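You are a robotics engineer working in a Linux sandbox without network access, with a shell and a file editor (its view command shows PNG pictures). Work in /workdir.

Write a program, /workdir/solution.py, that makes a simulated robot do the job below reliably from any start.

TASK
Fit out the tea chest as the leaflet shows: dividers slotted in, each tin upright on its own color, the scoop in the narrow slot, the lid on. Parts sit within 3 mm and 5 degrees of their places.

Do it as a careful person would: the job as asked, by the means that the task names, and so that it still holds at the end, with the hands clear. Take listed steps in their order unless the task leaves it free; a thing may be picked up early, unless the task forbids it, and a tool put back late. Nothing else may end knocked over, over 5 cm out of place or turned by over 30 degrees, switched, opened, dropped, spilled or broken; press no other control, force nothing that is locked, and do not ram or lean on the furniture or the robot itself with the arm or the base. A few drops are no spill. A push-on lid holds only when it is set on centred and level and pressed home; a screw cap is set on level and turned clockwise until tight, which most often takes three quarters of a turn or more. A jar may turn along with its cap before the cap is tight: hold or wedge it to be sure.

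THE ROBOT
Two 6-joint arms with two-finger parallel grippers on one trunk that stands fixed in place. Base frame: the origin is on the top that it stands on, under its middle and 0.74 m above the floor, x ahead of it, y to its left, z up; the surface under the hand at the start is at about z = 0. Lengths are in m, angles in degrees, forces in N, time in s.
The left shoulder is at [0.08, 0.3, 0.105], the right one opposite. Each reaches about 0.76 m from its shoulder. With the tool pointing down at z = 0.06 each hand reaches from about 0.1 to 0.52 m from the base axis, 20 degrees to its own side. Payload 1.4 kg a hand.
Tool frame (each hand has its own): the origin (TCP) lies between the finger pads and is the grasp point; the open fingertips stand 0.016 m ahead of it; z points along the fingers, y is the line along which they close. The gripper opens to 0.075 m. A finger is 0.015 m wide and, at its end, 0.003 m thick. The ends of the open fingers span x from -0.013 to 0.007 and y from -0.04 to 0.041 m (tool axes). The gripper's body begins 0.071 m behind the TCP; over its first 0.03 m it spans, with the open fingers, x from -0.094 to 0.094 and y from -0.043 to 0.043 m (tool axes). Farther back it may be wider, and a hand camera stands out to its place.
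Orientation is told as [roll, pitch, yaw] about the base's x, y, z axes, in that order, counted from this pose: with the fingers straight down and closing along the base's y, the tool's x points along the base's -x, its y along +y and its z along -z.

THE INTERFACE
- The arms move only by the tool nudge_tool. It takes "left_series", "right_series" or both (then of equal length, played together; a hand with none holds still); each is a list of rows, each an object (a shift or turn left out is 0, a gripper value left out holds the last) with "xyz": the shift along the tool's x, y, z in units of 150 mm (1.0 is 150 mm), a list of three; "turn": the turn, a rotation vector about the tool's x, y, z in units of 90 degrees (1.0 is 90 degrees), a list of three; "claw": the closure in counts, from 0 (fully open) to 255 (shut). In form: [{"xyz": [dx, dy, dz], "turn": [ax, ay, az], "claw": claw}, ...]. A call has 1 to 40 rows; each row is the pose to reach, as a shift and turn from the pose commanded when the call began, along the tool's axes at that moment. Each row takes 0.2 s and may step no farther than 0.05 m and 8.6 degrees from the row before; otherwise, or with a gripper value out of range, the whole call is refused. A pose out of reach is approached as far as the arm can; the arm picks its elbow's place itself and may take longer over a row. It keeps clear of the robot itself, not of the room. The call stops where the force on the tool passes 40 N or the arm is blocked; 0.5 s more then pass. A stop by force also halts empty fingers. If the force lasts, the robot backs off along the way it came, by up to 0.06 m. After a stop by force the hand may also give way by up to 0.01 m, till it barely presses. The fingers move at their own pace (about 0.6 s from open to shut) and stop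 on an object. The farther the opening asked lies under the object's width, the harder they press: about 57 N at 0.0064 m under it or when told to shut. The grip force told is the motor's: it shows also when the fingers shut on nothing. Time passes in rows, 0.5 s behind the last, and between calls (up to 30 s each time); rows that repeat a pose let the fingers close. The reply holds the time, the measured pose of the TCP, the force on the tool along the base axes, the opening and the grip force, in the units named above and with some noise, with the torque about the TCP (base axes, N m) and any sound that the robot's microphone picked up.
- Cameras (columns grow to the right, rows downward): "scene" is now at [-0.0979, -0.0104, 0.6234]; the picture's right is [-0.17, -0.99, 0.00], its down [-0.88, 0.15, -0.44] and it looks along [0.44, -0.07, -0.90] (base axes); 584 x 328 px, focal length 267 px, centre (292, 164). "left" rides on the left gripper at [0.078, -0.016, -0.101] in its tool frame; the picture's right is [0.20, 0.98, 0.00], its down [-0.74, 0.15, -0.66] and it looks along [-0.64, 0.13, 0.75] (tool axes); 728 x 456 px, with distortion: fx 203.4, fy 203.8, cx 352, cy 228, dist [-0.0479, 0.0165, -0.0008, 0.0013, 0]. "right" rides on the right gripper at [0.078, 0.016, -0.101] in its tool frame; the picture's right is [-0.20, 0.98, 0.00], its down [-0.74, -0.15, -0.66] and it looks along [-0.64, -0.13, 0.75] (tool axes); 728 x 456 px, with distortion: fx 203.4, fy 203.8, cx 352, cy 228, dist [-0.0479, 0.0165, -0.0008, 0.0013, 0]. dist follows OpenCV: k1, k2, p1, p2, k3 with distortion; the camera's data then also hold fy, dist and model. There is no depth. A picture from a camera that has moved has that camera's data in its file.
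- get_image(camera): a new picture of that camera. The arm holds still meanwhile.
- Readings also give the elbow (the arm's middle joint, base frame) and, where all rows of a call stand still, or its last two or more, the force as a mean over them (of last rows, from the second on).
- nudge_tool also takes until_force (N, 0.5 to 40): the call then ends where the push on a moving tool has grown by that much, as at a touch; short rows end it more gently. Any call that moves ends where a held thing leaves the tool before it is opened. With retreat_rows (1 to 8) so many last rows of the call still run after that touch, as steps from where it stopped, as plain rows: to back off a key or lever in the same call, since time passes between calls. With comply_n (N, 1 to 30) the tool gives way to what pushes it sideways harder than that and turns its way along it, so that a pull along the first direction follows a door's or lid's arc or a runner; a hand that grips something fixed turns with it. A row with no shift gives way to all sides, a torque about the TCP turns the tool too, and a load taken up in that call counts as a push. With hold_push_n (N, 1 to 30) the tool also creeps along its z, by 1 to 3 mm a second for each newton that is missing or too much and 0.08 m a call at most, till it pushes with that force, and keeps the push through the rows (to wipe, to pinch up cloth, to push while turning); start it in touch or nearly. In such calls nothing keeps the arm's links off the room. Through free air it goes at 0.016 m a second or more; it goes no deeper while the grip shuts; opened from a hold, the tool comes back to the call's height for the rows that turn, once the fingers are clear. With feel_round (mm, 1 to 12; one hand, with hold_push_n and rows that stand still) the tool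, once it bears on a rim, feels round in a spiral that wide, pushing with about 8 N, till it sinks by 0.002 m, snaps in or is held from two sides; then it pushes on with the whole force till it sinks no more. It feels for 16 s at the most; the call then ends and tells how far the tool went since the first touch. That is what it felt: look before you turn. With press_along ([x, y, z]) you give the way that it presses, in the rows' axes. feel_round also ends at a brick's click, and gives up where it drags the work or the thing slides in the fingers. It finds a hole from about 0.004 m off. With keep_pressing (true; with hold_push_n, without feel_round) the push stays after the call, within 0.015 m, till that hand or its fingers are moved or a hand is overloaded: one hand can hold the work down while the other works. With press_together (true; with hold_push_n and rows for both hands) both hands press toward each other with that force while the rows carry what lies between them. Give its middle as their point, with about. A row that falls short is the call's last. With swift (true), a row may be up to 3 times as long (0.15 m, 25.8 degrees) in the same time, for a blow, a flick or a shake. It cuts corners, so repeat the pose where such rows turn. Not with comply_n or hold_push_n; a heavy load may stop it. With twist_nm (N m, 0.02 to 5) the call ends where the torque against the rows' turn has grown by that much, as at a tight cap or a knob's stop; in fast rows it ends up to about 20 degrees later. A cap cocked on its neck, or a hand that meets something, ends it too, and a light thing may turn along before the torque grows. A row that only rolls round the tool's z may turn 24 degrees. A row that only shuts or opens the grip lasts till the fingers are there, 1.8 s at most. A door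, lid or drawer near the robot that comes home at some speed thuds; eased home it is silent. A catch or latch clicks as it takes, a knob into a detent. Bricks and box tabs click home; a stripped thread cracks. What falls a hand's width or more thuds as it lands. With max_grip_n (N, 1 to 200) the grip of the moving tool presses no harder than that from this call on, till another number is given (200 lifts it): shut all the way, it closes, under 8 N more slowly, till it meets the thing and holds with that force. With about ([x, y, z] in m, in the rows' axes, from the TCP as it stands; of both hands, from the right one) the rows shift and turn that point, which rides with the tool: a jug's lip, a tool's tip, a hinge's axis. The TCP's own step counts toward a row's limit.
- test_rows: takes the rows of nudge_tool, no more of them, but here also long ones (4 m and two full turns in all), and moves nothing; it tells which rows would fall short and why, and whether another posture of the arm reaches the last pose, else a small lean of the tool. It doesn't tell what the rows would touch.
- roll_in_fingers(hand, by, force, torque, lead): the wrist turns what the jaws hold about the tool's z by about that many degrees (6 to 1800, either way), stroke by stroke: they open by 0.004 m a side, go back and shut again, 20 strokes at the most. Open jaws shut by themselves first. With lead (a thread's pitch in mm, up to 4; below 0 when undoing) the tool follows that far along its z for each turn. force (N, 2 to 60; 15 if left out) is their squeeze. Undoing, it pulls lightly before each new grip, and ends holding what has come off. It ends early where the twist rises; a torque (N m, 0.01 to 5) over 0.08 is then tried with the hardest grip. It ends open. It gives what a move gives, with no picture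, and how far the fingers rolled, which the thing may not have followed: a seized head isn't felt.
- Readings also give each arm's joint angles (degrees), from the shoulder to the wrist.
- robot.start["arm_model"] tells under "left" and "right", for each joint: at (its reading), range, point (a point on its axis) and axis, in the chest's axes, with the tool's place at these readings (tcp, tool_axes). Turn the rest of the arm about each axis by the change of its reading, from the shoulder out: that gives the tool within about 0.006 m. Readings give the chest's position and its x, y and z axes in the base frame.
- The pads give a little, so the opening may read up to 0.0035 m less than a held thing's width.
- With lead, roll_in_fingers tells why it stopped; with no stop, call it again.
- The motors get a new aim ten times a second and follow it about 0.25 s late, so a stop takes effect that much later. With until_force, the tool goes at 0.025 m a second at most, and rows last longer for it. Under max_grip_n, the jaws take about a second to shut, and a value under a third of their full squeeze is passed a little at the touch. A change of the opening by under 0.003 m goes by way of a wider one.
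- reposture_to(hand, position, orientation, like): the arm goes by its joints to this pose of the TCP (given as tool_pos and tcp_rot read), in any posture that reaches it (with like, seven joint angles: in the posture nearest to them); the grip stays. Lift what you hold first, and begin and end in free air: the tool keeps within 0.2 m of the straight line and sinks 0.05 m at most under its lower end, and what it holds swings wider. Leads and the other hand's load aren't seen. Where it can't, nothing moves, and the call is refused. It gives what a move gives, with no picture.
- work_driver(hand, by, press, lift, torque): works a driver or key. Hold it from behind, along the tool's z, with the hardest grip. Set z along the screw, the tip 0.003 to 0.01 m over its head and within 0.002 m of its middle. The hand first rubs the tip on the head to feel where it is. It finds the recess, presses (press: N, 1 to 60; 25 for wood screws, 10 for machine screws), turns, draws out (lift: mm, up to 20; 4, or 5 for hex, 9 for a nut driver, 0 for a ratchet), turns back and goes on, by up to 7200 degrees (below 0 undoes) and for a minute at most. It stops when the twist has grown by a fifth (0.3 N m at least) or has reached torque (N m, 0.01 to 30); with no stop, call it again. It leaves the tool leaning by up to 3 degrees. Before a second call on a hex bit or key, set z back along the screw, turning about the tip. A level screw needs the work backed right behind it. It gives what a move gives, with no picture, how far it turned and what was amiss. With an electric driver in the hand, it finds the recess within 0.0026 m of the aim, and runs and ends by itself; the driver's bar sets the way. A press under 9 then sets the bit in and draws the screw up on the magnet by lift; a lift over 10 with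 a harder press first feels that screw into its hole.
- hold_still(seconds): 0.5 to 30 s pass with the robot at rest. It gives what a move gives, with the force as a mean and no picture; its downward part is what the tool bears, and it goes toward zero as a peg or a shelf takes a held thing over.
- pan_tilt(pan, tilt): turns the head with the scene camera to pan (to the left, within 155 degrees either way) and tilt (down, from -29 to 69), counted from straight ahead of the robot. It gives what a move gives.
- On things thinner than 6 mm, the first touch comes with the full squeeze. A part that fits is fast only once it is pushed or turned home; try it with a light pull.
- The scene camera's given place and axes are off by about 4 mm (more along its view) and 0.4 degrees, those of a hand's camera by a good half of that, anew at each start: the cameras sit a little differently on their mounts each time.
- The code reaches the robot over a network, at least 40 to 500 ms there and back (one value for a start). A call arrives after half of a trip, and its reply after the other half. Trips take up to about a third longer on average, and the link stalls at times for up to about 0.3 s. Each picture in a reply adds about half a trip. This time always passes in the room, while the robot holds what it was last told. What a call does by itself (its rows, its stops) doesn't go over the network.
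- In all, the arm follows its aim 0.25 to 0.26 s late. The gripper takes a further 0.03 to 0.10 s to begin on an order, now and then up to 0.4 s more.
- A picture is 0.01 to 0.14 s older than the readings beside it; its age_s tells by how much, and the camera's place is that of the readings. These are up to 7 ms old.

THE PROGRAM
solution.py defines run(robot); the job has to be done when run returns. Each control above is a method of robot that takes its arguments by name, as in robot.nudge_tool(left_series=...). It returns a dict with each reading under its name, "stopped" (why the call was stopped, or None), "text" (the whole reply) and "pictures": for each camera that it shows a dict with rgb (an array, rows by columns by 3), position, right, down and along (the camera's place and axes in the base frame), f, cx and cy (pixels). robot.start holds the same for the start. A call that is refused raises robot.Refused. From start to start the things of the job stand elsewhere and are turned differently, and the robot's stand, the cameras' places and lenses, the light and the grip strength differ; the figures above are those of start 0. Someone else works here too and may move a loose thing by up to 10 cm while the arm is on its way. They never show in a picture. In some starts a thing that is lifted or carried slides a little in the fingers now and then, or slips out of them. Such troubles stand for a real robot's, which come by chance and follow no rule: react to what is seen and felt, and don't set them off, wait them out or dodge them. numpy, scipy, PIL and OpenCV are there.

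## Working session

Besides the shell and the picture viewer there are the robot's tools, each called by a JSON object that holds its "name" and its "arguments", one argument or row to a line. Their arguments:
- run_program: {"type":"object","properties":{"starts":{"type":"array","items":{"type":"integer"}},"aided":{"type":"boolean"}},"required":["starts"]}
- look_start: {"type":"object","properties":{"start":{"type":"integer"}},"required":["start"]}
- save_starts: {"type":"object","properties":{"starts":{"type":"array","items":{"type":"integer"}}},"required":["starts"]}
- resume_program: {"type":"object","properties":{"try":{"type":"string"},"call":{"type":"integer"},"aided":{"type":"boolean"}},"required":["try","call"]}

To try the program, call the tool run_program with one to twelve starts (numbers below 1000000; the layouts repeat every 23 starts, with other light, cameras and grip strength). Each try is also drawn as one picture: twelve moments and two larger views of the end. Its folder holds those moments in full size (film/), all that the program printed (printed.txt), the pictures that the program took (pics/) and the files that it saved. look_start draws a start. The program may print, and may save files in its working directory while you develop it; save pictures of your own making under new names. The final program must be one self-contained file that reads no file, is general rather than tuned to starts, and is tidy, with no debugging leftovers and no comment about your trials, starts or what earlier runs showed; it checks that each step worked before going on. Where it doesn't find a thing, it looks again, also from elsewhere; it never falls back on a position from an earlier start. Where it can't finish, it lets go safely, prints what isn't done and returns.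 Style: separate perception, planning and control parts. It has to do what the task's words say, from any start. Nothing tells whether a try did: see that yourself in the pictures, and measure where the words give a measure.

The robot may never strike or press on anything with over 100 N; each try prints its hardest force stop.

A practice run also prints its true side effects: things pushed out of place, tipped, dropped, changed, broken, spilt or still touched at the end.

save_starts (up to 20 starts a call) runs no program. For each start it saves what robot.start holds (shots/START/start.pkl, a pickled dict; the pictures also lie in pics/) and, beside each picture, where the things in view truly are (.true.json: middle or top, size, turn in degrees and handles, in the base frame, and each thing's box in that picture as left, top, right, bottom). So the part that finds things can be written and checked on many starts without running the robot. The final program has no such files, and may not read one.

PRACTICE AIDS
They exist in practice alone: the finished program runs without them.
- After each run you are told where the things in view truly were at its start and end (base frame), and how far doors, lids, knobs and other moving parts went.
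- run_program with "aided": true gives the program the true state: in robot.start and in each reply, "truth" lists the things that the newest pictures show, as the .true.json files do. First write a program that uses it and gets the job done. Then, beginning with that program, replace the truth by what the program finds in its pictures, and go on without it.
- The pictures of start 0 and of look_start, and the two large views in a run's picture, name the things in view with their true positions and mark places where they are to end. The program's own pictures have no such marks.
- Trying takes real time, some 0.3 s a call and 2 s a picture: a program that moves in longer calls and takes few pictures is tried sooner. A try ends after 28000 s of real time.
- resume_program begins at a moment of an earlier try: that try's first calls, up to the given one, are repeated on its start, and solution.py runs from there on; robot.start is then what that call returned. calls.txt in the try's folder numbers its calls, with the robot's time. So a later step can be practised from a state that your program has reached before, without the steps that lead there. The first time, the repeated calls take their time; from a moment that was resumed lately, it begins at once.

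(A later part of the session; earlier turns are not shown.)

```bash
cd /workdir; cat src/0_head.py src/1_parts.py
```

```text
"""Fits out the tea chest: dividers, tins, scoop and lid, in the leaflet's order.

The scene camera finds the things roughly.  Every grasp and every fit is then steered by a hand
camera, which measures the part and the chest in the same picture, so that the errors of the
arm's readings drop out.  Poses are 4 x 4 matrices in the base frame; lengths are in metres.
"""
from collections import namedtuple
from functools import cached_property

import cv2
import numpy as np
from scipy.spatial.transform import Rotation

# ======================================================================================
# Geometry
# ======================================================================================

X, Y, Z = np.eye(3)
DEG = np.pi / 180
TOOL_DOWN = np.diag([-1.0, 1.0, -1.0])


def pose(rotation=None, position=None):
    result = np.eye(4)
    if rotation is not None:
        result[:3, :3] = rotation
    if position is not None:
        result[:3, 3] = position
    return result


def turn(vector):
    """Rotation matrix of a rotation vector."""
    return Rotation.from_rotvec(vector).as_matrix()


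def turn_of(frame):
    """Rotation vector of a pose."""
    return Rotation.from_matrix(frame[:3, :3]).as_rotvec()


def upright(x=0.0, y=0.0, z=0.0, yaw=0.0):
    c, s = np.cos(yaw), np.sin(yaw)
    return np.array([[c, -s, 0, x], [s, c, 0, y], [0, 0, 1, z], [0, 0, 0, 1.0]])


def yaw_of(frame):
    return np.arctan2(frame[1, 0], frame[0, 0])


def lean_of(frame):
    """Angle between a pose's z axis and the vertical."""
    return np.arccos(np.clip(frame[2, 2], -1, 1))


def inverse(frame):
    return pose(frame[:3, :3].T, -frame[:3, :3].T @ frame[:3, 3])


def carry(frame, points):
    """Points given in a frame, expressed in that frame's parent."""
    return np.asarray(points) @ frame[:3, :3].T + frame[:3, 3]


def shifted(frame, offset):
    return pose(frame[:3, :3], frame[:3, 3] + offset)


def blend(start, end, share):
    """The pose that lies a share of the way from start to end."""
    rotation = start[:3, :3] @ turn(share * turn_of(inverse(start) @ end))
    return pose(rotation, start[:3, 3] + share * (end[:3, 3] - start[:3, 3]))


def gap_between(a, b):
    """Distance and angle between two poses."""
    return np.linalg.norm(a[:3, 3] - b[:3, 3]), np.linalg.norm(turn_of(inverse(a) @ b))


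def nearest_rotation(matrix):
    u, _, v = np.linalg.svd(matrix)
    return u @ v


def grid(xs, ys, zs):
    return np.stack(np.meshgrid(xs, ys, zs, indexing="ij"), -1).reshape(-1, 3).astype(float)


def circle(radius, z, count=48):
    angles = np.arange(count) * 2 * np.pi / count
    return np.stack([radius * np.cos(angles), radius * np.sin(angles), np.full(count, z)], 1)


def box(x0, x1, y0, y1, z0, z1):
    return np.sort([[x0, y0, z0], [x1, y1, z1]], 0)


def corners(solid):
    return grid(*solid.T)


def ramp(values, low, high):
    return np.clip((values - low) / (high - low), 0, 1)

# ======================================================================================
# What the things look like.  Each has its origin in the middle of its foot.
# ======================================================================================

FLOOR, LEDGE, RIM = 0.008, 0.039, 0.046      # heights in the chest
PITCH, CELLS_Y, SLOT_Y = 0.057, 0.022, -0.0608
TIN_RADIUS, TIN_HEIGHT = 0.0235, 0.060
DIVIDER_HEIGHT, DIVIDER_HALF = 0.038, 0.0025
REST_PITCH, REST_TOP = 0.036, 0.008
LID_TOP, KNOB_TOP, KNOB_RADIUS = 0.0415, 0.064, 0.011
HANDLE_HALF, HANDLE_TOP = 0.0065, 0.016

# The leaflet's cells, as (column, row), in the order of its steps.
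CELLS = {"blue": (1, 1), "green": (0, 1), "red": (-1, 1),
         "black": (1, -1), "purple": (0, -1), "yellow": (-1, -1)}

# Mixes of red, green and blue (relative to the table) in which a thing stands out.  Those of the
# colours are zero or less for the table, for steel and for white.
PALE = np.array([1, 1, 1]) / 3
TINTS = {"red": np.array([0.9, -0.5, -0.4]), "green": np.array([-0.85, 1.0, -0.2]),
         "blue": np.array([-0.9, 0.0, 0.66]), "yellow": np.array([0.4, 0.4, -0.8]),
         "purple": np.array([0.2, -1.0, 0.68]), "black": -PALE,
         "scoop": np.array([1.0, 0.1, -1.1])}


def cell_centre(colour):
    column, row = CELLS[colour]
    return np.array([column * PITCH, CELLS_Y + row * PITCH / 2])


def line(start, end, side, tint=PALE, signed=True, spacing=0.004):
    """Samples of a straight edge: place, direction, the side on which the tint is stronger
    (if signed), tint and that flag, one row each."""
    start, end = np.array(start, float), np.array(end, float)
    length = np.linalg.norm(end - start)
    along = (end - start) / length
    count = int(length / spacing) + 1
    trim = min(0.0015, length / 3)
    steps = np.linspace(trim, length - trim, count) if count > 1 else np.array([length / 2])
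    rest = np.tile(np.r_[along, side, tint, signed], (count, 1))
    return np.hstack([start + steps[:, None] * along, rest])


def rectangle(x, y, z, half_x, half_y, tint=PALE, signed=True):
    """A level outline whose inside has more of the tint."""
    return np.vstack(
        [line([x - half_x, y + s * half_y, z], [x + half_x, y + s * half_y, z], -s * Y, tint, signed)
         for s in (-1, 1)] +
        [line([x + s * half_x, y - half_y, z], [x + s * half_x, y + half_y, z], -s * X, tint, signed)
         for s in (-1, 1)])


def ring(radius, z, tint, side=None, count=48):
    """A level circle that has more of the tint inside, or on the given side."""
    out = circle(1, 0, count)
    sides = -out if side is None else np.tile(side, (count, 1))
    return np.hstack([circle(radius, z, count), np.cross(Z, out), sides,
                      np.tile(np.r_[tint, 1], (count, 1))])


def rounded_block(x0, x1, half_y, z0, z1, corner, bevel):
    """Points on a block with round corners and softened upper and lower edges."""
    points = []
    for angle in np.linspace(0, np.pi / 2, 4):
        inset, rise = bevel * (1 - np.sin(angle)), bevel * (1 - np.cos(angle))
        for z in (z0 + rise, z1 - rise):
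            rim = circle(corner - inset, z, 24)
            rim[:, 0] += np.where(rim[:, 0] > 0, x1 - corner, x0 + corner)
            rim[:, 1] += np.where(rim[:, 1] > 0, half_y - corner, corner - half_y)
            points.append(rim)
    return np.vstack(points)


class Shape:
    """A thing's look: fixed edges, rounded lumps (points, tint) whose outlines depend on the
    view, and the boxes that hide its edges."""

    def __init__(self, edges=(), lumps=(), solids=()):
        self.edges = np.vstack([np.zeros((0, 13)), *edges])
        self.lumps = list(lumps)
        self.solids = np.array(solids).reshape(-1, 2, 3)

    def moved(self, frame):
        """The same shape set into another by a pose that turns it by quarter turns only."""
        edges = self.edges.copy()
        edges[:, :3] = carry(frame, edges[:, :3])
        edges[:, 3:6] = edges[:, 3:6] @ frame[:3, :3].T
        edges[:, 6:9] = edges[:, 6:9] @ frame[:3, :3].T
        return Shape([edges], [(carry(frame, points), tint) for points, tint in self.lumps],
                     [np.sort(carry(frame, solid), 0) for solid in self.solids])

    def __add__(self, other):
        return Shape([self.edges, other.edges], self.lumps + other.lumps,
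                     [*self.solids, *other.solids])


def chest_shape(filled=()):
    """The chest; the patches of the filled cells are covered."""
    inner, back, front, groove = 0.0832, 0.0767, -0.0327, 0.003
    lip_x, lip_y, slot_x, slot_half = 0.0899, 0.0834, 0.0874, 0.0201
    top = RIM - 0.0004
    edges = [rectangle(0, 0, top, lip_x, lip_y),
             rectangle(0, 0, LEDGE, 0.095, 0.0885, -PALE),
             rectangle(0, 0, 0, 0.095, 0.0885, -PALE),
             rectangle(0, SLOT_Y, top, slot_x, slot_half, -PALE)]
    for colour in CELLS:
        if colour not in filled:
            edges += [rectangle(*cell_centre(colour), FLOOR, 0.0222, 0.0222),
                      rectangle(*cell_centre(colour), FLOOR, 0.0195, 0.0195, -PALE)]
    walls = [(s * X, s * inner * X, Y, [front, CELLS_Y, back]) for s in (-1, 1)]
    walls += [(s * Y, y * Y, X, [-inner, -PITCH / 2, PITCH / 2, inner])
              for s, y in ((1, back), (-1, front))]
    for out, face, along, stops in walls:
        for i, (a, b) in enumerate(zip(stops, stops[1:])):
            a, b = a + groove * (i > 0), b - groove * (i < len(stops) - 2)
            edges.append(line(face + a * along + top * Z, face + b * along + top * Z, out))
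        for stop in stops[1:-1]:
            for s in (-1, 1):
                mouth = face + (stop + s * groove) * along + top * Z
                edges += [line(mouth, mouth + 0.004 * out, s * along),
                          line(mouth, mouth - 0.033 * Z, s * along)]
    solids = [box(-0.095, 0.095, -0.0885, 0.0885, 0, FLOOR),
              box(-lip_x, lip_x, back, lip_y, 0, top),
              box(-lip_x, lip_x, SLOT_Y + slot_half, front, 0, top),
              box(-lip_x, lip_x, -lip_y, SLOT_Y - slot_half, 0, top)]
    for s in (-1, 1):
        solids += [box(s * inner, s * lip_x, front, lip_y, 0, top),
                   box(s * slot_x, s * lip_x, -lip_y, lip_y, 0, top),
                   box(s * lip_x, s * 0.095, -0.0885, 0.0885, 0, LEDGE),
                   box(-0.095, 0.095, s * lip_y, s * 0.0885, 0, LEDGE)]
    return Shape(edges, solids=solids)


def divider_shape(half_length, top_notches=(), bottom_notches=()):
    half, top, notch = DIVIDER_HALF, DIVIDER_HEIGHT, 0.003

    def pieces(notches):
        stops = [-half_length] + [x + s * notch for x in notches for s in (-1, 1)] + [half_length]
        return list(zip(stops[::2], stops[1::2]))

    edges, solids = [], []
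    for a, b in pieces(top_notches):
        edges += [line([a, s * half, top], [b, s * half, top], -s * Y, spacing=0.002) for s in (-1, 1)]
        edges += [line([x, -half, top], [x, half, top], s * X) for x, s in ((a, 1), (b, -1))]
        solids.append(box(a, b, -half, half, top / 2, top))
    for a, b in pieces(bottom_notches):
        edges += [line([a, s * half, 0], [b, s * half, 0], Z, signed=False) for s in (-1, 1)]
        solids.append(box(a, b, -half, half, 0, top / 2))
    solids.append(box(-half_length, half_length, -half, half, top / 2 - 0.001, top / 2 + 0.001))
    return Shape(edges, solids=solids)


def rest_shape():
    edges = [rectangle(0, 0, z, 0.055, 0.05, -PALE) for z in (0.001, REST_TOP - 0.001)]
    return Shape(edges, solids=[box(-0.055, 0.055, -0.05, 0.05, 0, REST_TOP - 0.001)])


def tin_shape(colour):
    tint, band, body = TINTS[colour], 0.0442, 0.0233
    cap = np.vstack([circle(TIN_RADIUS, band), circle(TIN_RADIUS, TIN_HEIGHT)])
    can = np.vstack([circle(body, 0.0046), circle(body, band + 0.002)])
    core = [box(-x, x, -y, y, 0, TIN_HEIGHT - 0.001) for x, y, _ in circle(TIN_RADIUS + 0.0004, 0, 32)[1:8]]
    return Shape([ring(0.0221, TIN_HEIGHT, tint), ring(TIN_RADIUS, band, tint, -Z)],
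                 [(can, tint), (cap, None)], core)


def scoop_shape():
    tint = TINTS["scoop"]
    handle = rounded_block(-0.075, 0.034, HANDLE_HALF, 0, HANDLE_TOP, 0.004, 0.003)
    bowl = rounded_block(0.028, 0.075, 0.015, 0, 0.018, 0.01, 0.002)
    return Shape(lumps=[(handle, tint), (bowl, tint)])


def lid_shape():
    edges = [rectangle(0, 0, LID_TOP, 0.0713, 0.0648),
             rectangle(0, 0, 0.04, 0.095, 0.0885, -PALE, signed=False),
             rectangle(0, 0, 0, 0.095, 0.0885, -PALE)]
    return Shape(edges, solids=[box(-0.095, 0.095, -0.0885, 0.0885, 0, 0.04)])


# A pattern lists likenesses, each with a weight and the spots where it is expected.


def frame_spots(half_x, half_y, z, count=9):
    xs, ys = np.linspace(-half_x, half_x, count), np.linspace(-half_y, half_y, count)
    return np.vstack([grid(xs, [-half_y, half_y], [z]), grid([-half_x, half_x], ys[1:-1], [z])])


def chest_pattern(filled=()):
    pattern = [("bright", 0.6, frame_spots(0.087, 0.081, RIM)),
               ("bright", 0.2, grid(np.linspace(-0.07, 0.07, 8), [-0.0367], [RIM])),
               ("bright", -0.6, frame_spots(0.094, 0.088, LEDGE + 0.002)),
               ("bright", -0.2, grid(np.linspace(-0.07, 0.07, 8), [SLOT_Y], [RIM]))]
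    for colour in CELLS:
        spots = circle(0.016, FLOOR + TIN_HEIGHT * (colour in filled), 8)
        pattern.append((colour, 0.17, spots + np.r_[cell_centre(colour), 0]))
    return pattern


def rest_pattern(rows):
    """The rest with dividers in it, each given by its half length and its y."""
    top = REST_TOP + DIVIDER_HEIGHT
    tops = np.vstack([grid(np.arange(0.004 - half, half, 0.009), [y], [top]) for half, y in rows])
    ends = np.vstack([grid([-half - 0.014, -half - 0.007, half + 0.007, half + 0.014], [y], [top])
                      for half, y in rows])
    return [("bright", 1.3, tops), ("bright", -1.0, np.vstack([tops + 0.008 * Y, tops - 0.008 * Y])),
            ("bright", -0.3, ends), ("maple", 0.2, tops),
            ("walnut", 0.3, grid(np.linspace(-0.048, 0.048, 6), [-0.046, -0.018, 0.018, 0.046], [REST_TOP]))]


def tin_pattern(colour):
    """A tin's top: a white label between two segments of its colour."""
    label = grid(np.linspace(-0.013, 0.013, 5), [-0.002, 0.002], [TIN_HEIGHT])
    segments = np.vstack([grid([-0.009, 0, 0.009], [-0.014, 0.014], [TIN_HEIGHT]),
                          grid([0], [-0.018, 0.018], [TIN_HEIGHT])])
    contrast = {"black": 0.7, "yellow": 0.1}.get(colour, 0.3)
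    return [("bright", contrast, label), ("bright", -contrast, segments), (colour, 1.1 - contrast, segments),
            (colour, -0.3, label), (colour, -0.4, circle(0.03, TIN_HEIGHT, 12))]


def scoop_pattern():
    handle, bowl = np.arange(-0.07, 0.025, 0.008), np.arange(0.04, 0.07, 0.007)
    flanks = grid(handle, [-0.015, 0.015], [0.008])
    around = np.vstack([grid(bowl, [-0.025, 0.025], [0.008]), grid([-0.085, 0.085], [-0.004, 0, 0.004], [0.008])])
    return [("warm", 0.9, grid(handle, [-0.002, 0.002], [0.012])), ("warm", -0.9, flanks),
            ("warm", 0.55, grid(bowl, [-0.011, 0, 0.011], [0.012])), ("warm", -0.55, around),
            ("table", 0.25, grid(handle, [-0.025, 0.025], [0]))]


def lid_pattern():
    inlay, border = frame_spots(0.066, 0.0595, LID_TOP), frame_spots(0.077, 0.0705, LID_TOP)
    return [("bright", 0.6, inlay), ("bright", -0.6, border), ("maple", 0.2, inlay), ("walnut", 0.3, border),
            ("walnut", 0.2, frame_spots(0.089, 0.0825, 0.04))]


def leaflet_pattern():
    def on_sheet(ys, zs):
        spots = grid([0], ys, zs)
        return spots + 0.5 * spots[:, 2:] * X

    across, up = np.linspace(-0.18, 0.18, 12), np.linspace(0.02, 0.16, 6)
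    return [("white", 0.4, on_sheet(across, [0.012])), ("white", -0.4, grid([-0.012], across, [0])),
            ("white", 0.6, on_sheet([-0.2, -0.19, 0.19, 0.2], up)),
            ("white", -0.6, on_sheet([-0.232, -0.222, 0.222, 0.232], up))]


# A finger's section at several depths along the tool: (z, thickness, least x, greatest x).
FINGER = [(0.016, 0.003, -0.008, 0.007), (-0.010, 0.0058, -0.027, 0.008),
          (-0.050, 0.023, -0.062, 0.009), (-0.072, 0.025, -0.094, 0.009)]
HAND_BODY = box(-0.094, 0.012, -0.047, 0.047, -0.105, -0.065)
HAND_MOTOR = box(-0.078, -0.010, -0.034, 0.034, -0.20, -0.105)
HAND_CAMERA = box(0.062, 0.100, -0.036, 0.036, -0.125, -0.088)


def finger_pieces(opening):
    """The corner points of the convex pieces of both fingers, in the tool frame."""
    pieces = []
    for side in (-1, 1):
        sections = [grid([x0, x1], [side * opening / 2, side * (opening / 2 + thick)], [z])
                    for z, thick, x0, x1 in FINGER]
        pieces += [np.vstack(pair) for pair in zip(sections, sections[1:])]
    return pieces


def finger_shape(side):
    """The outline of the open fingers as the camera of that hand sees it."""
    lines = [([-0.0432, 0.0376, -0.046], [-0.0076, 0.0376, 0.016], Y),
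             ([-0.0424, -0.0374, -0.0362], [-0.0069, -0.0374, 0.012], -Y),
             ([-0.002, 0.0277, -0.0706], [-0.002, 0.0013, -0.0706], -Z)]
    for s in (-1, 1):
        lines += [([0.007, s * 0.0424, -0.009], [0.007, s * 0.0604, -0.053], -s * Y),
                  ([0.007, s * 0.04, 0.0098], [0.007, s * 0.04285, -0.006], -s * Y)]
    mirror = np.array([1, -side, 1])
    return Shape([line(mirror * a, mirror * b, mirror * dark, -PALE, spacing=0.002) for a, b, dark in lines])


def finger_points(opening):
    depths = [0.016, 0.012, 0.008, 0.004, 0, -0.005, -0.01, -0.016, -0.023, -0.031, -0.04, -0.05, -0.06]
    table = np.array(FINGER[::-1])
    points = []
    for z in depths:
        thick, x0, x1 = (np.interp(z, table[:, 0], column) for column in table.T[1:])
        ys = np.outer([-1, 1], [opening / 2, opening / 2 + thick]).ravel()
        points.append(grid(np.linspace(x0, x1, 4), ys, [z]))
    return np.vstack(points)


def hull_points(solid, spacing):
    """Points on the faces of a box."""
    points = grid(*[np.linspace(a, b, int(np.ceil((b - a) / spacing)) + 1) for a, b in solid.T])
    return points[np.isclose(points[:, None], solid).any((1, 2))]


HAND_POINTS = np.vstack([hull_points(solid, 0.04) for solid in (HAND_BODY, HAND_MOTOR, HAND_CAMERA)])
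ARM_RADIUS = 0.035


def block(solid, rounding=0.0):
    """A box with rounded upright edges, as middle, half sizes and that radius."""
    return np.r_[solid.mean(0), np.ptp(solid, axis=0) / 2, rounding]


def post(radius, z0, z1):
    return block(box(-radius, radius, -radius, radius, z0, z1), radius)


TRUNK = [(upright(), np.array([post(0.025, 0, 0.7), post(0.045, 0, 0.05)]))] + [
    (upright(0.06, y), np.array([post(0.042, 0, 0.14), block(box(-0.036, 0.036, -0.1, 0.1, -0.01, 0.004))]))
    for y in (-0.3, 0.3)]
```

```bash
cd /workdir; cat src/1b_things.py src/2_perception.py
```

```text
# ======================================================================================
# The things of the job
# ======================================================================================


class Thing:
    """Something on the table.  What stands in it (parts with their seats) moves along with it.

    A search for its pattern tries the given yaws, and is sure of it from the given score on.
    """

    yaws, sure, errors = np.radians(range(0, 360, 4)), 0.85, (0.0005, 0.3 * DEG)
    turns, lookalikes, enough = (0,), (0,), 0.5
    name = shape = pattern = blocks = None

    def __init__(self):
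        self.pose = None
        self.contents = {}
        self.refuted = []      # places where it was sought in vain

    def move_to(self, frame):
        self.pose = frame
        for part, seat in self.contents.items():
            part.pose = None if frame is None else frame @ seat

    def alike(self, frame):
        """Of the poses that look like the given one, the one turned most like the thing's."""
        return max((frame @ upright(yaw=yaw) for yaw in self.turns), key=lambda f: f[:3, 0] @ self.pose[:3, 0])

    def bodies(self, frame):
        """Points on each of the thing's blocks."""
        return [carry(frame, row[:3] + (np.vstack([circle(row[6], z, 12) for z in (-row[5], 0, row[5])]) if row[6]
                                        else hull_points(np.array([-row[3:6], row[3:6]]), 0.02)))
                for row in self.blocks]

    def outline(self, frame):
        return np.vstack(self.bodies(frame))


class Chest(Thing):
    name, errors = "chest", (0.0006, 0.25 * DEG, 0.0006, 0.15 * DEG)
    blocks = np.array([block(solid) for solid in chest_shape().solids])

    @property
    def filled(self):
        return [part.colour for part in self.contents if isinstance(part, Tin)]

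    @property
    def shape(self):
        return sum((part.shape.moved(seat) for part, seat in self.contents.items() if isinstance(part, Divider)),
                   chest_shape(self.filled))

    @property
    def pattern(self):
        return chest_pattern(self.filled)


class Rest(Thing):
    name, yaws, errors = "divider rest", np.radians(range(0, 360, 2)), (0.001, 0.5 * DEG)
    blocks = np.array([block(box(-0.055, 0.055, -0.05, 0.05, 0, 0.02))])

    @property
    def shape(self):
        return sum((part.shape.moved(seat) for part, seat in self.contents.items()), rest_shape())

    @property
    def pattern(self):
        return rest_pattern([(part.half_length, seat[1, 3]) for part, seat in self.contents.items()])


class Leaflet(Thing):
    name, yaws, pattern = "leaflet", np.radians(range(-12, 13, 3)), leaflet_pattern()
    blocks = np.array([block(box(0.5 * z, 0.19, -0.21, 0.21, z, z + 0.03)) for z in np.arange(0, 0.26, 0.03)])


class Part(Thing):
    """A thing that goes into the chest, where it sinks by its depth into its seat.

    It looks the same after each of its turns.  The fingers come to it with the given opening and
    find it that wide.  Play is how well it must be lined up to go in; give is how far it may lie
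    from where the fingers took it (shifts and turns in the tool's axes).
    """

    turns, depth, jitter, rise, relay_cost = (0, np.pi), RIM - FLOOR, 0.8, 0.045, 2.5
    give = np.array([0.004, 0.00005, 0.004, 0.05 * DEG, 5 * DEG, 0.05 * DEG])
    leeway = np.array([0.002, 0.002, 0.0002, 0.2 * DEG, 0.2 * DEG, 2 * DEG])
    seat = width = opening = play = None

    def set_grips(self, x, z, yaws, tilts):
        """Tool poses with their costs.  The middle of the fingers' last 16 mm is at (x, 0, z);
        the hand's camera is toward the yaw, and the fingers point that way by the tilt."""
        self.grips = np.array([upright(x, 0, z, yaw * DEG) @ pose(turn(tilt * DEG * Y) @ np.diag([1.0, -1, -1]))
                               @ pose(position=-0.008 * Z) for yaw in yaws for tilt in tilts])
        self.grip_costs = [(tilt / (24 if tilt > 0 else 16)) ** 2 for _ in yaws for tilt in tilts]


class Divider(Part):
    width, opening, play, aimed, jitter = 2 * DIVIDER_HALF, 0.028, (0.0011, 0.0007), (0.0025, 0.0025), 0.3
    relay_cost = 12
    leeway = np.array([0.002, 0.001, 0.0001, DEG, 0.05 * DEG, DEG])

    def __init__(self, name, half_length, grip_x, seat, **notches):
        super().__init__()
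        self.name, self.half_length, self.seat = name, half_length, seat
        self.shape = divider_shape(half_length, **notches)
        self.blocks = np.array([block(box(-half_length, half_length, -DIVIDER_HALF, DIVIDER_HALF,
                                          0, DIVIDER_HEIGHT))])
        self.set_grips(grip_x, DIVIDER_HEIGHT - 0.009, [0], range(-24, 37, 6))


class Tin(Part):
    width, opening, play, aimed = 2 * TIN_RADIUS, 0.068, (0.0015, 0.0015), (0.0013, 0.0013)
    turns, yaws, errors = tuple(np.radians(range(0, 360, 15))), np.radians(range(0, 180, 15)), (0.0015, 1.5 * DEG)
    blocks = np.array([post(TIN_RADIUS, 0, TIN_HEIGHT)])

    def __init__(self, colour):
        super().__init__()
        self.name, self.colour, self.seat = colour + " tin", colour, upright(*cell_centre(colour), FLOOR)
        self.shape, self.pattern = tin_shape(colour), tin_pattern(colour)
        self.set_grips(0, TIN_HEIGHT - 0.009, [0], range(-12, 49, 6))


class Scoop(Part):
    name, shape, pattern, sure = "scoop", scoop_shape(), scoop_pattern(), 0.95
    width, opening, play, aimed = 2 * HANDLE_HALF, 0.036, (0.002, 0.002), (0.0013, 0.0015)
    turns, seat, errors, rise = (0,), upright(0, SLOT_Y, FLOOR), (0.002, 3 * DEG), 0.072
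    blocks = np.array([block(box(-0.075, 0.03, -HANDLE_HALF, HANDLE_HALF, 0, HANDLE_TOP)),
                       block(box(0.028, 0.075, -0.015, 0.015, 0, 0.018))])

    def __init__(self):
        super().__init__()
        self.set_grips(0, 0.011, [0, 180], range(-12, 31, 6))


class Lid(Part):
    name, shape, pattern, sure = "lid", lid_shape(), lid_pattern(), 0.95
    width, opening, play = 2 * KNOB_RADIUS, 0.05, (0.0008, 0.0008)
    yaws, seat, depth = np.radians(range(0, 180, 4)), upright(0, 0, LEDGE), FLOOR + TIN_HEIGHT - LEDGE
    lookalikes, relay_cost = (0, np.pi / 2), 6
    give = np.array([0.003, 0.001, 0.003, 2 * DEG, 3 * DEG, 3 * DEG])
    blocks = np.array([block(box(-0.095, 0.095, -0.0885, 0.0885, 0, LID_TOP)), post(KNOB_RADIUS, LID_TOP, KNOB_TOP)])

    def __init__(self):
        super().__init__()
        self.set_grips(0, KNOB_TOP - 0.009, range(0, 180, 30), range(-8, 33, 8))


class Workplace:
    """All things, as far as their places are known."""

    def __init__(self):
        self.chest, self.rest, self.leaflets = Chest(), Rest(), []
        self.dividers = [Divider("long divider", 0.086, 0, upright(0, CELLS_Y, FLOOR),
                                 top_notches=(-PITCH / 2, PITCH / 2))]
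        self.dividers += [Divider(f"{order} short divider", 0.0575, -0.024,
                                  upright(s * PITCH / 2, CELLS_Y, FLOOR, np.pi / 2), bottom_notches=(0,))
                          for order, s in (("first", -1), ("second", 1))]
        self.rest.contents = {part: upright(0, (1 - i) * REST_PITCH, REST_TOP)
                              for i, part in enumerate(self.dividers)}
        self.tins = [Tin(colour) for colour in CELLS]
        self.scoop, self.lid = Scoop(), Lid()
        self.parts = self.dividers + self.tins + [self.scoop, self.lid]

    def others(self, skip=None):
        """The things whose places are known."""
        return [thing for thing in (self.chest, self.rest, *self.leaflets, *self.parts)
                if thing is not skip and thing.pose is not None]

    def obstacles(self, skip=None):
        return [(thing.pose, thing.blocks) for thing in self.others(skip)]

    def holder(self, part):
        """The chest or the rest that a part stands in, else the part itself."""
        return next((thing for thing in (self.chest, self.rest) if part in thing.contents), part)

# ======================================================================================
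# Perception
# ======================================================================================

Fit = namedtuple("Fit", "pose support points")


class View:
    """A picture with its camera.  Its colours are counted relative to the table's."""

    TABLE = grid(np.arange(0.0, 0.52, 0.008), np.arange(-0.6, 0.6, 0.008), [0.0])

    def __init__(self, picture):
        axes = np.array([picture["right"], picture["down"], picture["along"]], float).T
        self.pose = pose(nearest_rotation(axes), picture["position"])
        self.focal = np.array([picture["f"], picture.get("fy", picture["f"])], float)
        self.centre = np.array([picture["cx"], picture["cy"]], float)
        self.distortion = picture.get("dist", [0.0] * 5)
        self.rgb = cv2.GaussianBlur(np.asarray(picture["rgb"], np.float32), (0, 0), 0.6)
        self.size = np.array(self.rgb.shape[1::-1])
        self.blocked = np.zeros(self.rgb.shape[:2], np.uint8)
        self._maps = {}

    def rays(self, points):
        """Undistorted picture coordinates of points, and their depths."""
        local = carry(inverse(self.pose), points)
        return local[..., :2] / np.maximum(local[..., 2:], 1e-3), local[..., 2]

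    def pixels(self, points):
        flat = np.clip(self.rays(points)[0], -4, 4)
        x, y = flat[..., 0], flat[..., 1]
        k1, k2, p1, p2, k3 = self.distortion
        r2 = x * x + y * y
        gain = 1 + r2 * (k1 + r2 * (k2 + r2 * k3))
        bent = np.stack([x * gain + 2 * p1 * x * y + p2 * (r2 + 2 * x * x),
                         y * gain + p1 * (r2 + 2 * y * y) + 2 * p2 * x * y], -1)
        return bent * self.focal + self.centre

    def shows(self, points, blocked=None):
        """Which points lie in the picture and aren't behind something that was marked."""
        pixels = np.rint(self.pixels(points)).astype(int)
        inside = ((pixels >= 3) & (pixels < self.size - 3)).all(-1) & (self.rays(points)[1] > 0.02)
        pixels = np.clip(pixels, 0, self.size - 1)
        blocked = self.blocked if blocked is None else blocked
        return inside & (blocked[pixels[..., 1], pixels[..., 0]] == 0)

    def apart(self, shape, a, b):
        """By how many pixels a shape's edges differ between two poses, on average."""
        points = np.vstack([shape.edges, lump_outlines(self, shape, a)])[:, :3]
        points = points[self.shows(carry(a, points))]
        gaps = np.linalg.norm(self.pixels(carry(a, points)) - self.pixels(carry(b, points)), axis=1)
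        return gaps.mean() if len(gaps) else 0.0

    def covered(self, bodies, margin=2):
        """The blocked pixels, together with those near the outlines of convex bodies."""
        blocked = self.blocked.copy()
        for points in bodies:
            points = points[self.rays(points)[1] > 0.005]
            if len(points) < 3:
                continue
            hull = points[cv2.convexHull(self.rays(points)[0].astype(np.float32), returnPoints=False)[:, 0]]
            shares = np.linspace(0, 1, 6, endpoint=False)[:, None]
            rim = hull[:, None] + shares * (np.roll(hull, -1, 0) - hull)[:, None]
            outline = np.clip(self.pixels(rim.reshape(-1, 3)), -4000, 4000).round().astype(np.int32)
            cv2.fillPoly(blocked, [outline], 1)
            cv2.polylines(blocked, [outline], True, 1, 2 * margin + 1)
        return blocked

    def block_hand(self, tool, opening, margin=4):
        pieces = finger_pieces(opening) + [corners(HAND_BODY), corners(HAND_MOTOR)]
        self.blocked = self.covered([carry(tool, piece) for piece in pieces], margin)

    @cached_property
    def relative(self):
        spots = np.rint(self.pixels(self.TABLE[self.shows(self.TABLE)])).astype(int)
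        colours = self.rgb[spots[:, 1], spots[:, 0]] if len(spots) > 50 else self.rgb.reshape(-1, 3)
        return (self.rgb + 8) / (np.median(colours, 0).astype(np.float32) + 8)

    def likeness(self, name):
        """A picture of how much each pixel looks like a colour or a material."""
        if not self._maps:
            logs = np.log(self.relative)
            a, b, light = logs[..., 0] - logs[..., 1], logs[..., 2] - logs[..., 1], logs.mean(2)
            neutral = ramp(a, 0.06, -0.01) * ramp(a, -0.32, -0.22) * ramp(b, -0.02, 0.06) * ramp(b, 0.42, 0.3)
            self._maps = {
                "red": ramp(a, 0.25, 0.5) * ramp(b, 0.45, 0.3),
                "green": ramp(a, -0.2, -0.4) * ramp(b, 0.12, -0.02),
                "blue": ramp(b - a, 0.45, 0.75) * ramp(a, 0.0, -0.15) * ramp(b, 0.1, 0.25),
                "yellow": ramp(b, -0.3, -0.55) * ramp(a, 0.25, 0.15) * ramp(a, -0.25, -0.15),
                "purple": ramp(b, 0.28, 0.5) * ramp(a, -0.02, 0.1),
                "black": neutral * ramp(light, -0.2, -0.45),
                "bright": ramp(light, -0.6, 0.4),
                "white": neutral * ramp(light, -0.2, 0.1),
                "warm": ramp(a - b, -0.15, 0.45) * ramp(a, 0.45, 0.3) * ramp(a, -0.3, -0.15),
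                "walnut": ramp(a, 0.03, 0.12) * ramp(light, -0.15, -0.4) * ramp(a, 0.55, 0.4),
                "maple": ramp(light, -0.1, 0.25) * ramp(b, 0.05, -0.03) * ramp(b, -0.35, -0.25)
                * ramp(a, 0.14, 0.08) * ramp(a, -0.14, -0.08),
                "table": ramp(np.hypot(a, b), 0.16, 0.08) * ramp(light, -0.6, -0.35),
            }
        return self._maps[name]


def hidden_by(solids, points, eye, slack=0.0004):
    """Which points are hidden from the eye by boxes."""
    if not len(solids) or not len(points):
        return np.zeros(len(points), bool)
    way = eye - points
    way = np.where(np.abs(way) < 1e-9, 1e-9, way)[:, None]
    a = (solids[:, 0] + slack - points[:, None]) / way
    b = (solids[:, 1] - slack - points[:, None]) / way
    enter, leave = np.minimum(a, b).max(2), np.maximum(a, b).min(2)
    return ((leave > np.maximum(enter, 0)) & (enter < 1)).any(1)


def lump_outlines(view, shape, frame, spacing=0.003):
    """Edge samples along the outer outline of a shape's lumps, in the shape's frame."""
    hulls = []
    for points, _ in shape.lumps:
        flat = view.rays(carry(frame, points))[0].astype(np.float32)
        order = cv2.convexHull(flat, returnPoints=False)[:, 0]
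        hulls.append((points[order], flat[order]))
    found = [np.zeros((0, 13))]
    for i, (points, tint) in enumerate(shape.lumps):
        if tint is None:
            continue
        rim = np.vstack([hulls[i][0], hulls[i][0][:1]])
        lengths = np.linalg.norm(np.diff(rim, axis=0), axis=1)
        ends = np.cumsum(lengths)
        marks = np.arange(spacing / 2, ends[-1], spacing)
        piece = np.searchsorted(ends, marks)
        along = (rim[piece + 1] - rim[piece]) / lengths[piece, None]
        places = rim[piece + 1] - (ends[piece] - marks)[:, None] * along
        keep = np.ones(len(places), bool)
        flat = view.rays(carry(frame, places))[0]
        for other, (_, outline) in enumerate(hulls):
            if other != i:
                keep &= [cv2.pointPolygonTest(outline, (float(x), float(y)), True) < -0.008 for x, y in flat]
        found.append(np.hstack([places, along, points.mean(0) - places,
                                np.tile(np.r_[tint, 1], (len(places), 1))])[keep])
    return np.vstack(found)


def match_edges(view, edges, frame, radius):
    """Looks across each edge sample for the edge in the picture.  Gives the pixel found, the
    edge's normal there and its contrast."""
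    places = carry(frame, edges[:, :3])
    here = view.pixels(places)
    tangent = view.pixels(places + 1e-4 * edges[:, 3:6] @ frame[:3, :3].T) - here
    length = np.linalg.norm(tangent, axis=1, keepdims=True)
    tangent /= length + 1e-12
    normal = tangent[:, ::-1] * [-1, 1]
    side = view.pixels(places + 1e-4 * edges[:, 6:9] @ frame[:3, :3].T) - here
    normal *= np.where((side * normal).sum(1) < 0, -1, 1)[:, None]

    steps = np.arange(-radius - 1, radius + 1.01, 0.5)
    profile = 0
    for offset in (-1, 0, 1):
        spots = ((here + offset * tangent)[:, None] + steps[:, None] * normal[:, None]).astype(np.float32)
        profile = profile + cv2.remap(view.relative, spots, None, cv2.INTER_CUBIC) / 3
    profile = np.einsum("nsc,nc->ns", profile, edges[:, 9:12])
    profile = np.where(edges[:, 9:12].max(1, keepdims=True) > 0, np.maximum(profile, 0), profile)
    slope, steps = profile[:, 2:] - profile[:, :-2], steps[1:-1]
    slope = np.where(edges[:, 12:] > 0, slope, np.abs(slope))
    peak = (slope[:, 1:-1] >= slope[:, :-2]) & (slope[:, 1:-1] > slope[:, 2:])
    merit = np.sqrt(np.maximum(slope[:, 1:-1], 0)) * np.exp(-0.5 * (steps[1:-1] / radius) ** 2)
    best, rows = np.argmax(merit * peak, 1) + 1, np.arange(len(edges))
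    a, b, c = slope[rows, best - 1], slope[rows, best], slope[rows, best + 1]
    offsets = steps[best] + 0.25 * np.clip((a - c) / np.minimum(a - 2 * b + c, -1e-9), -1, 1)
    return here + offsets[:, None] * normal, normal, b * peak[rows, best - 1]


def fit_shape(view, shape, guess, spread, radii=(6, 4, 2.5, 1.5, 1.5), pivot=None, start=None,
              blocked=None, walls=None):
    """Moves a shape till its edges lie on those in the picture.

    spread holds how far it may be from the guess (three shifts, three turns, in the axes of the
    pivot); start is the first such offset to try; walls, a pose with boxes, may hide edges.
    The support of the result is the share of the visible edges that were found in place.
    """
    pivot = guess if pivot is None else pivot
    stiffness = np.diag(1 / np.square(spread))
    offset = np.zeros(6) if start is None else np.array(start, float)
    link, eye = inverse(pivot) @ guess, view.pose[:3, 3]

    def placed():
        return pivot @ pose(turn(offset[3:]), offset[:3]) @ link

    for radius in radii:
        frame = placed()
        edges = shape.edges[~hidden_by(shape.solids, shape.edges[:, :3], carry(inverse(frame), eye))]
        edges = np.vstack([edges, lump_outlines(view, shape, frame)])
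        places = carry(frame, edges[:, :3])
        seen = view.shows(places, blocked)
        if walls is not None:
            back = inverse(walls[0])
            seen &= ~hidden_by(walls[1], carry(back, places), carry(back, eye))
        if seen.sum() < 12:
            return Fit(guess, 0.0, 0)
        edges, places = edges[seen], places[seen]
        found, normal, contrast = match_edges(view, edges, frame, radius)
        trust = ramp(contrast, 0.015, 0.1)
        here = view.pixels(places)
        pull = np.stack([((view.pixels(places + 1e-5 * axis) - here) * normal).sum(1) / 1e-5
                         for axis in pivot[:3, :3].T], 1)
        arms = carry(inverse(pivot), places) - offset[:3]
        jacobian = np.hstack([pull, np.cross(arms, pull)])
        misfit = ((here - found) * normal).sum(1)
        for scale in (0.8, 0.5, 0.35, 0.35):
            weight = trust / (1 + (misfit / (scale * radius)) ** 2) ** 2 / (0.3 * radius) ** 2
            change = -np.linalg.solve(jacobian.T @ (jacobian * weight[:, None]) + stiffness,
                                      jacobian.T @ (weight * misfit) + stiffness @ offset)
            offset += change
            misfit += jacobian @ change
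    agreeing = int(((np.abs(misfit) < 0.7) & (contrast > 0.03)).sum())
    return Fit(placed(), agreeing / len(edges), agreeing)


def scan(view, pattern, area, step, yaws, count=3, blocked=None, taken=()):
    """Slides a pattern over an area of the table (least and greatest x and y).  A pattern lists
    likenesses, each with a weight and the spots where it's expected.  Gives the best scores
    with their poses, away from the places that are taken by obstacles."""
    pad = int(max(np.hypot(*points.T[:2]).max() for _, _, points in pattern) / step) + 2
    xs, ys = (np.arange(low - pad * step, high + (pad + 0.5) * step, step) for low, high in area)
    sights, layers = {}, []
    for name, weight, points in pattern:
        levels = np.round(points[:, 2] / 0.002) * 0.002
        for z in np.unique(levels):
            if z not in sights:
                plane = grid(xs, ys, [z]).reshape(len(xs), len(ys), 3)
                sights[z] = view.pixels(plane).astype(np.float32), view.shows(plane, blocked)
            layer = np.where(sights[z][1], cv2.remap(view.likeness(name), sights[z][0], None, cv2.INTER_LINEAR),
                             np.float32(0.3))
            layers.append((layer * np.float32(weight / len(points)), points[levels == z]))
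    rows, columns = len(xs) - 2 * pad, len(ys) - 2 * pad
    scores = np.zeros((len(yaws), rows, columns), np.float32)
    for score, yaw in zip(scores, yaws):
        for layer, points in layers:
            for i, j in np.rint(carry(upright(yaw=yaw), points)[:, :2] / step).astype(int) + pad:
                score += layer[i:i + rows, j:j + columns]
    room = distance_to(taken, grid(xs[pad:-pad], ys[pad:-pad], [0.004])).reshape(rows, columns)
    scores[:, room < 0.012] = -np.inf
    peaks, near = [], int(0.012 / step) + 1
    for _ in range(count):
        k, i, j = np.unravel_index(scores.argmax(), scores.shape)
        peaks.append((float(scores[k, i, j]), upright(xs[i + pad], ys[j + pad], 0, yaws[k])))
        alike = np.cos(np.asarray(yaws) - yaws[k]) > np.cos(25 * DEG)
        scores[alike, max(i - near, 0):i + near, max(j - near, 0):j + near] = -np.inf
    return peaks
```

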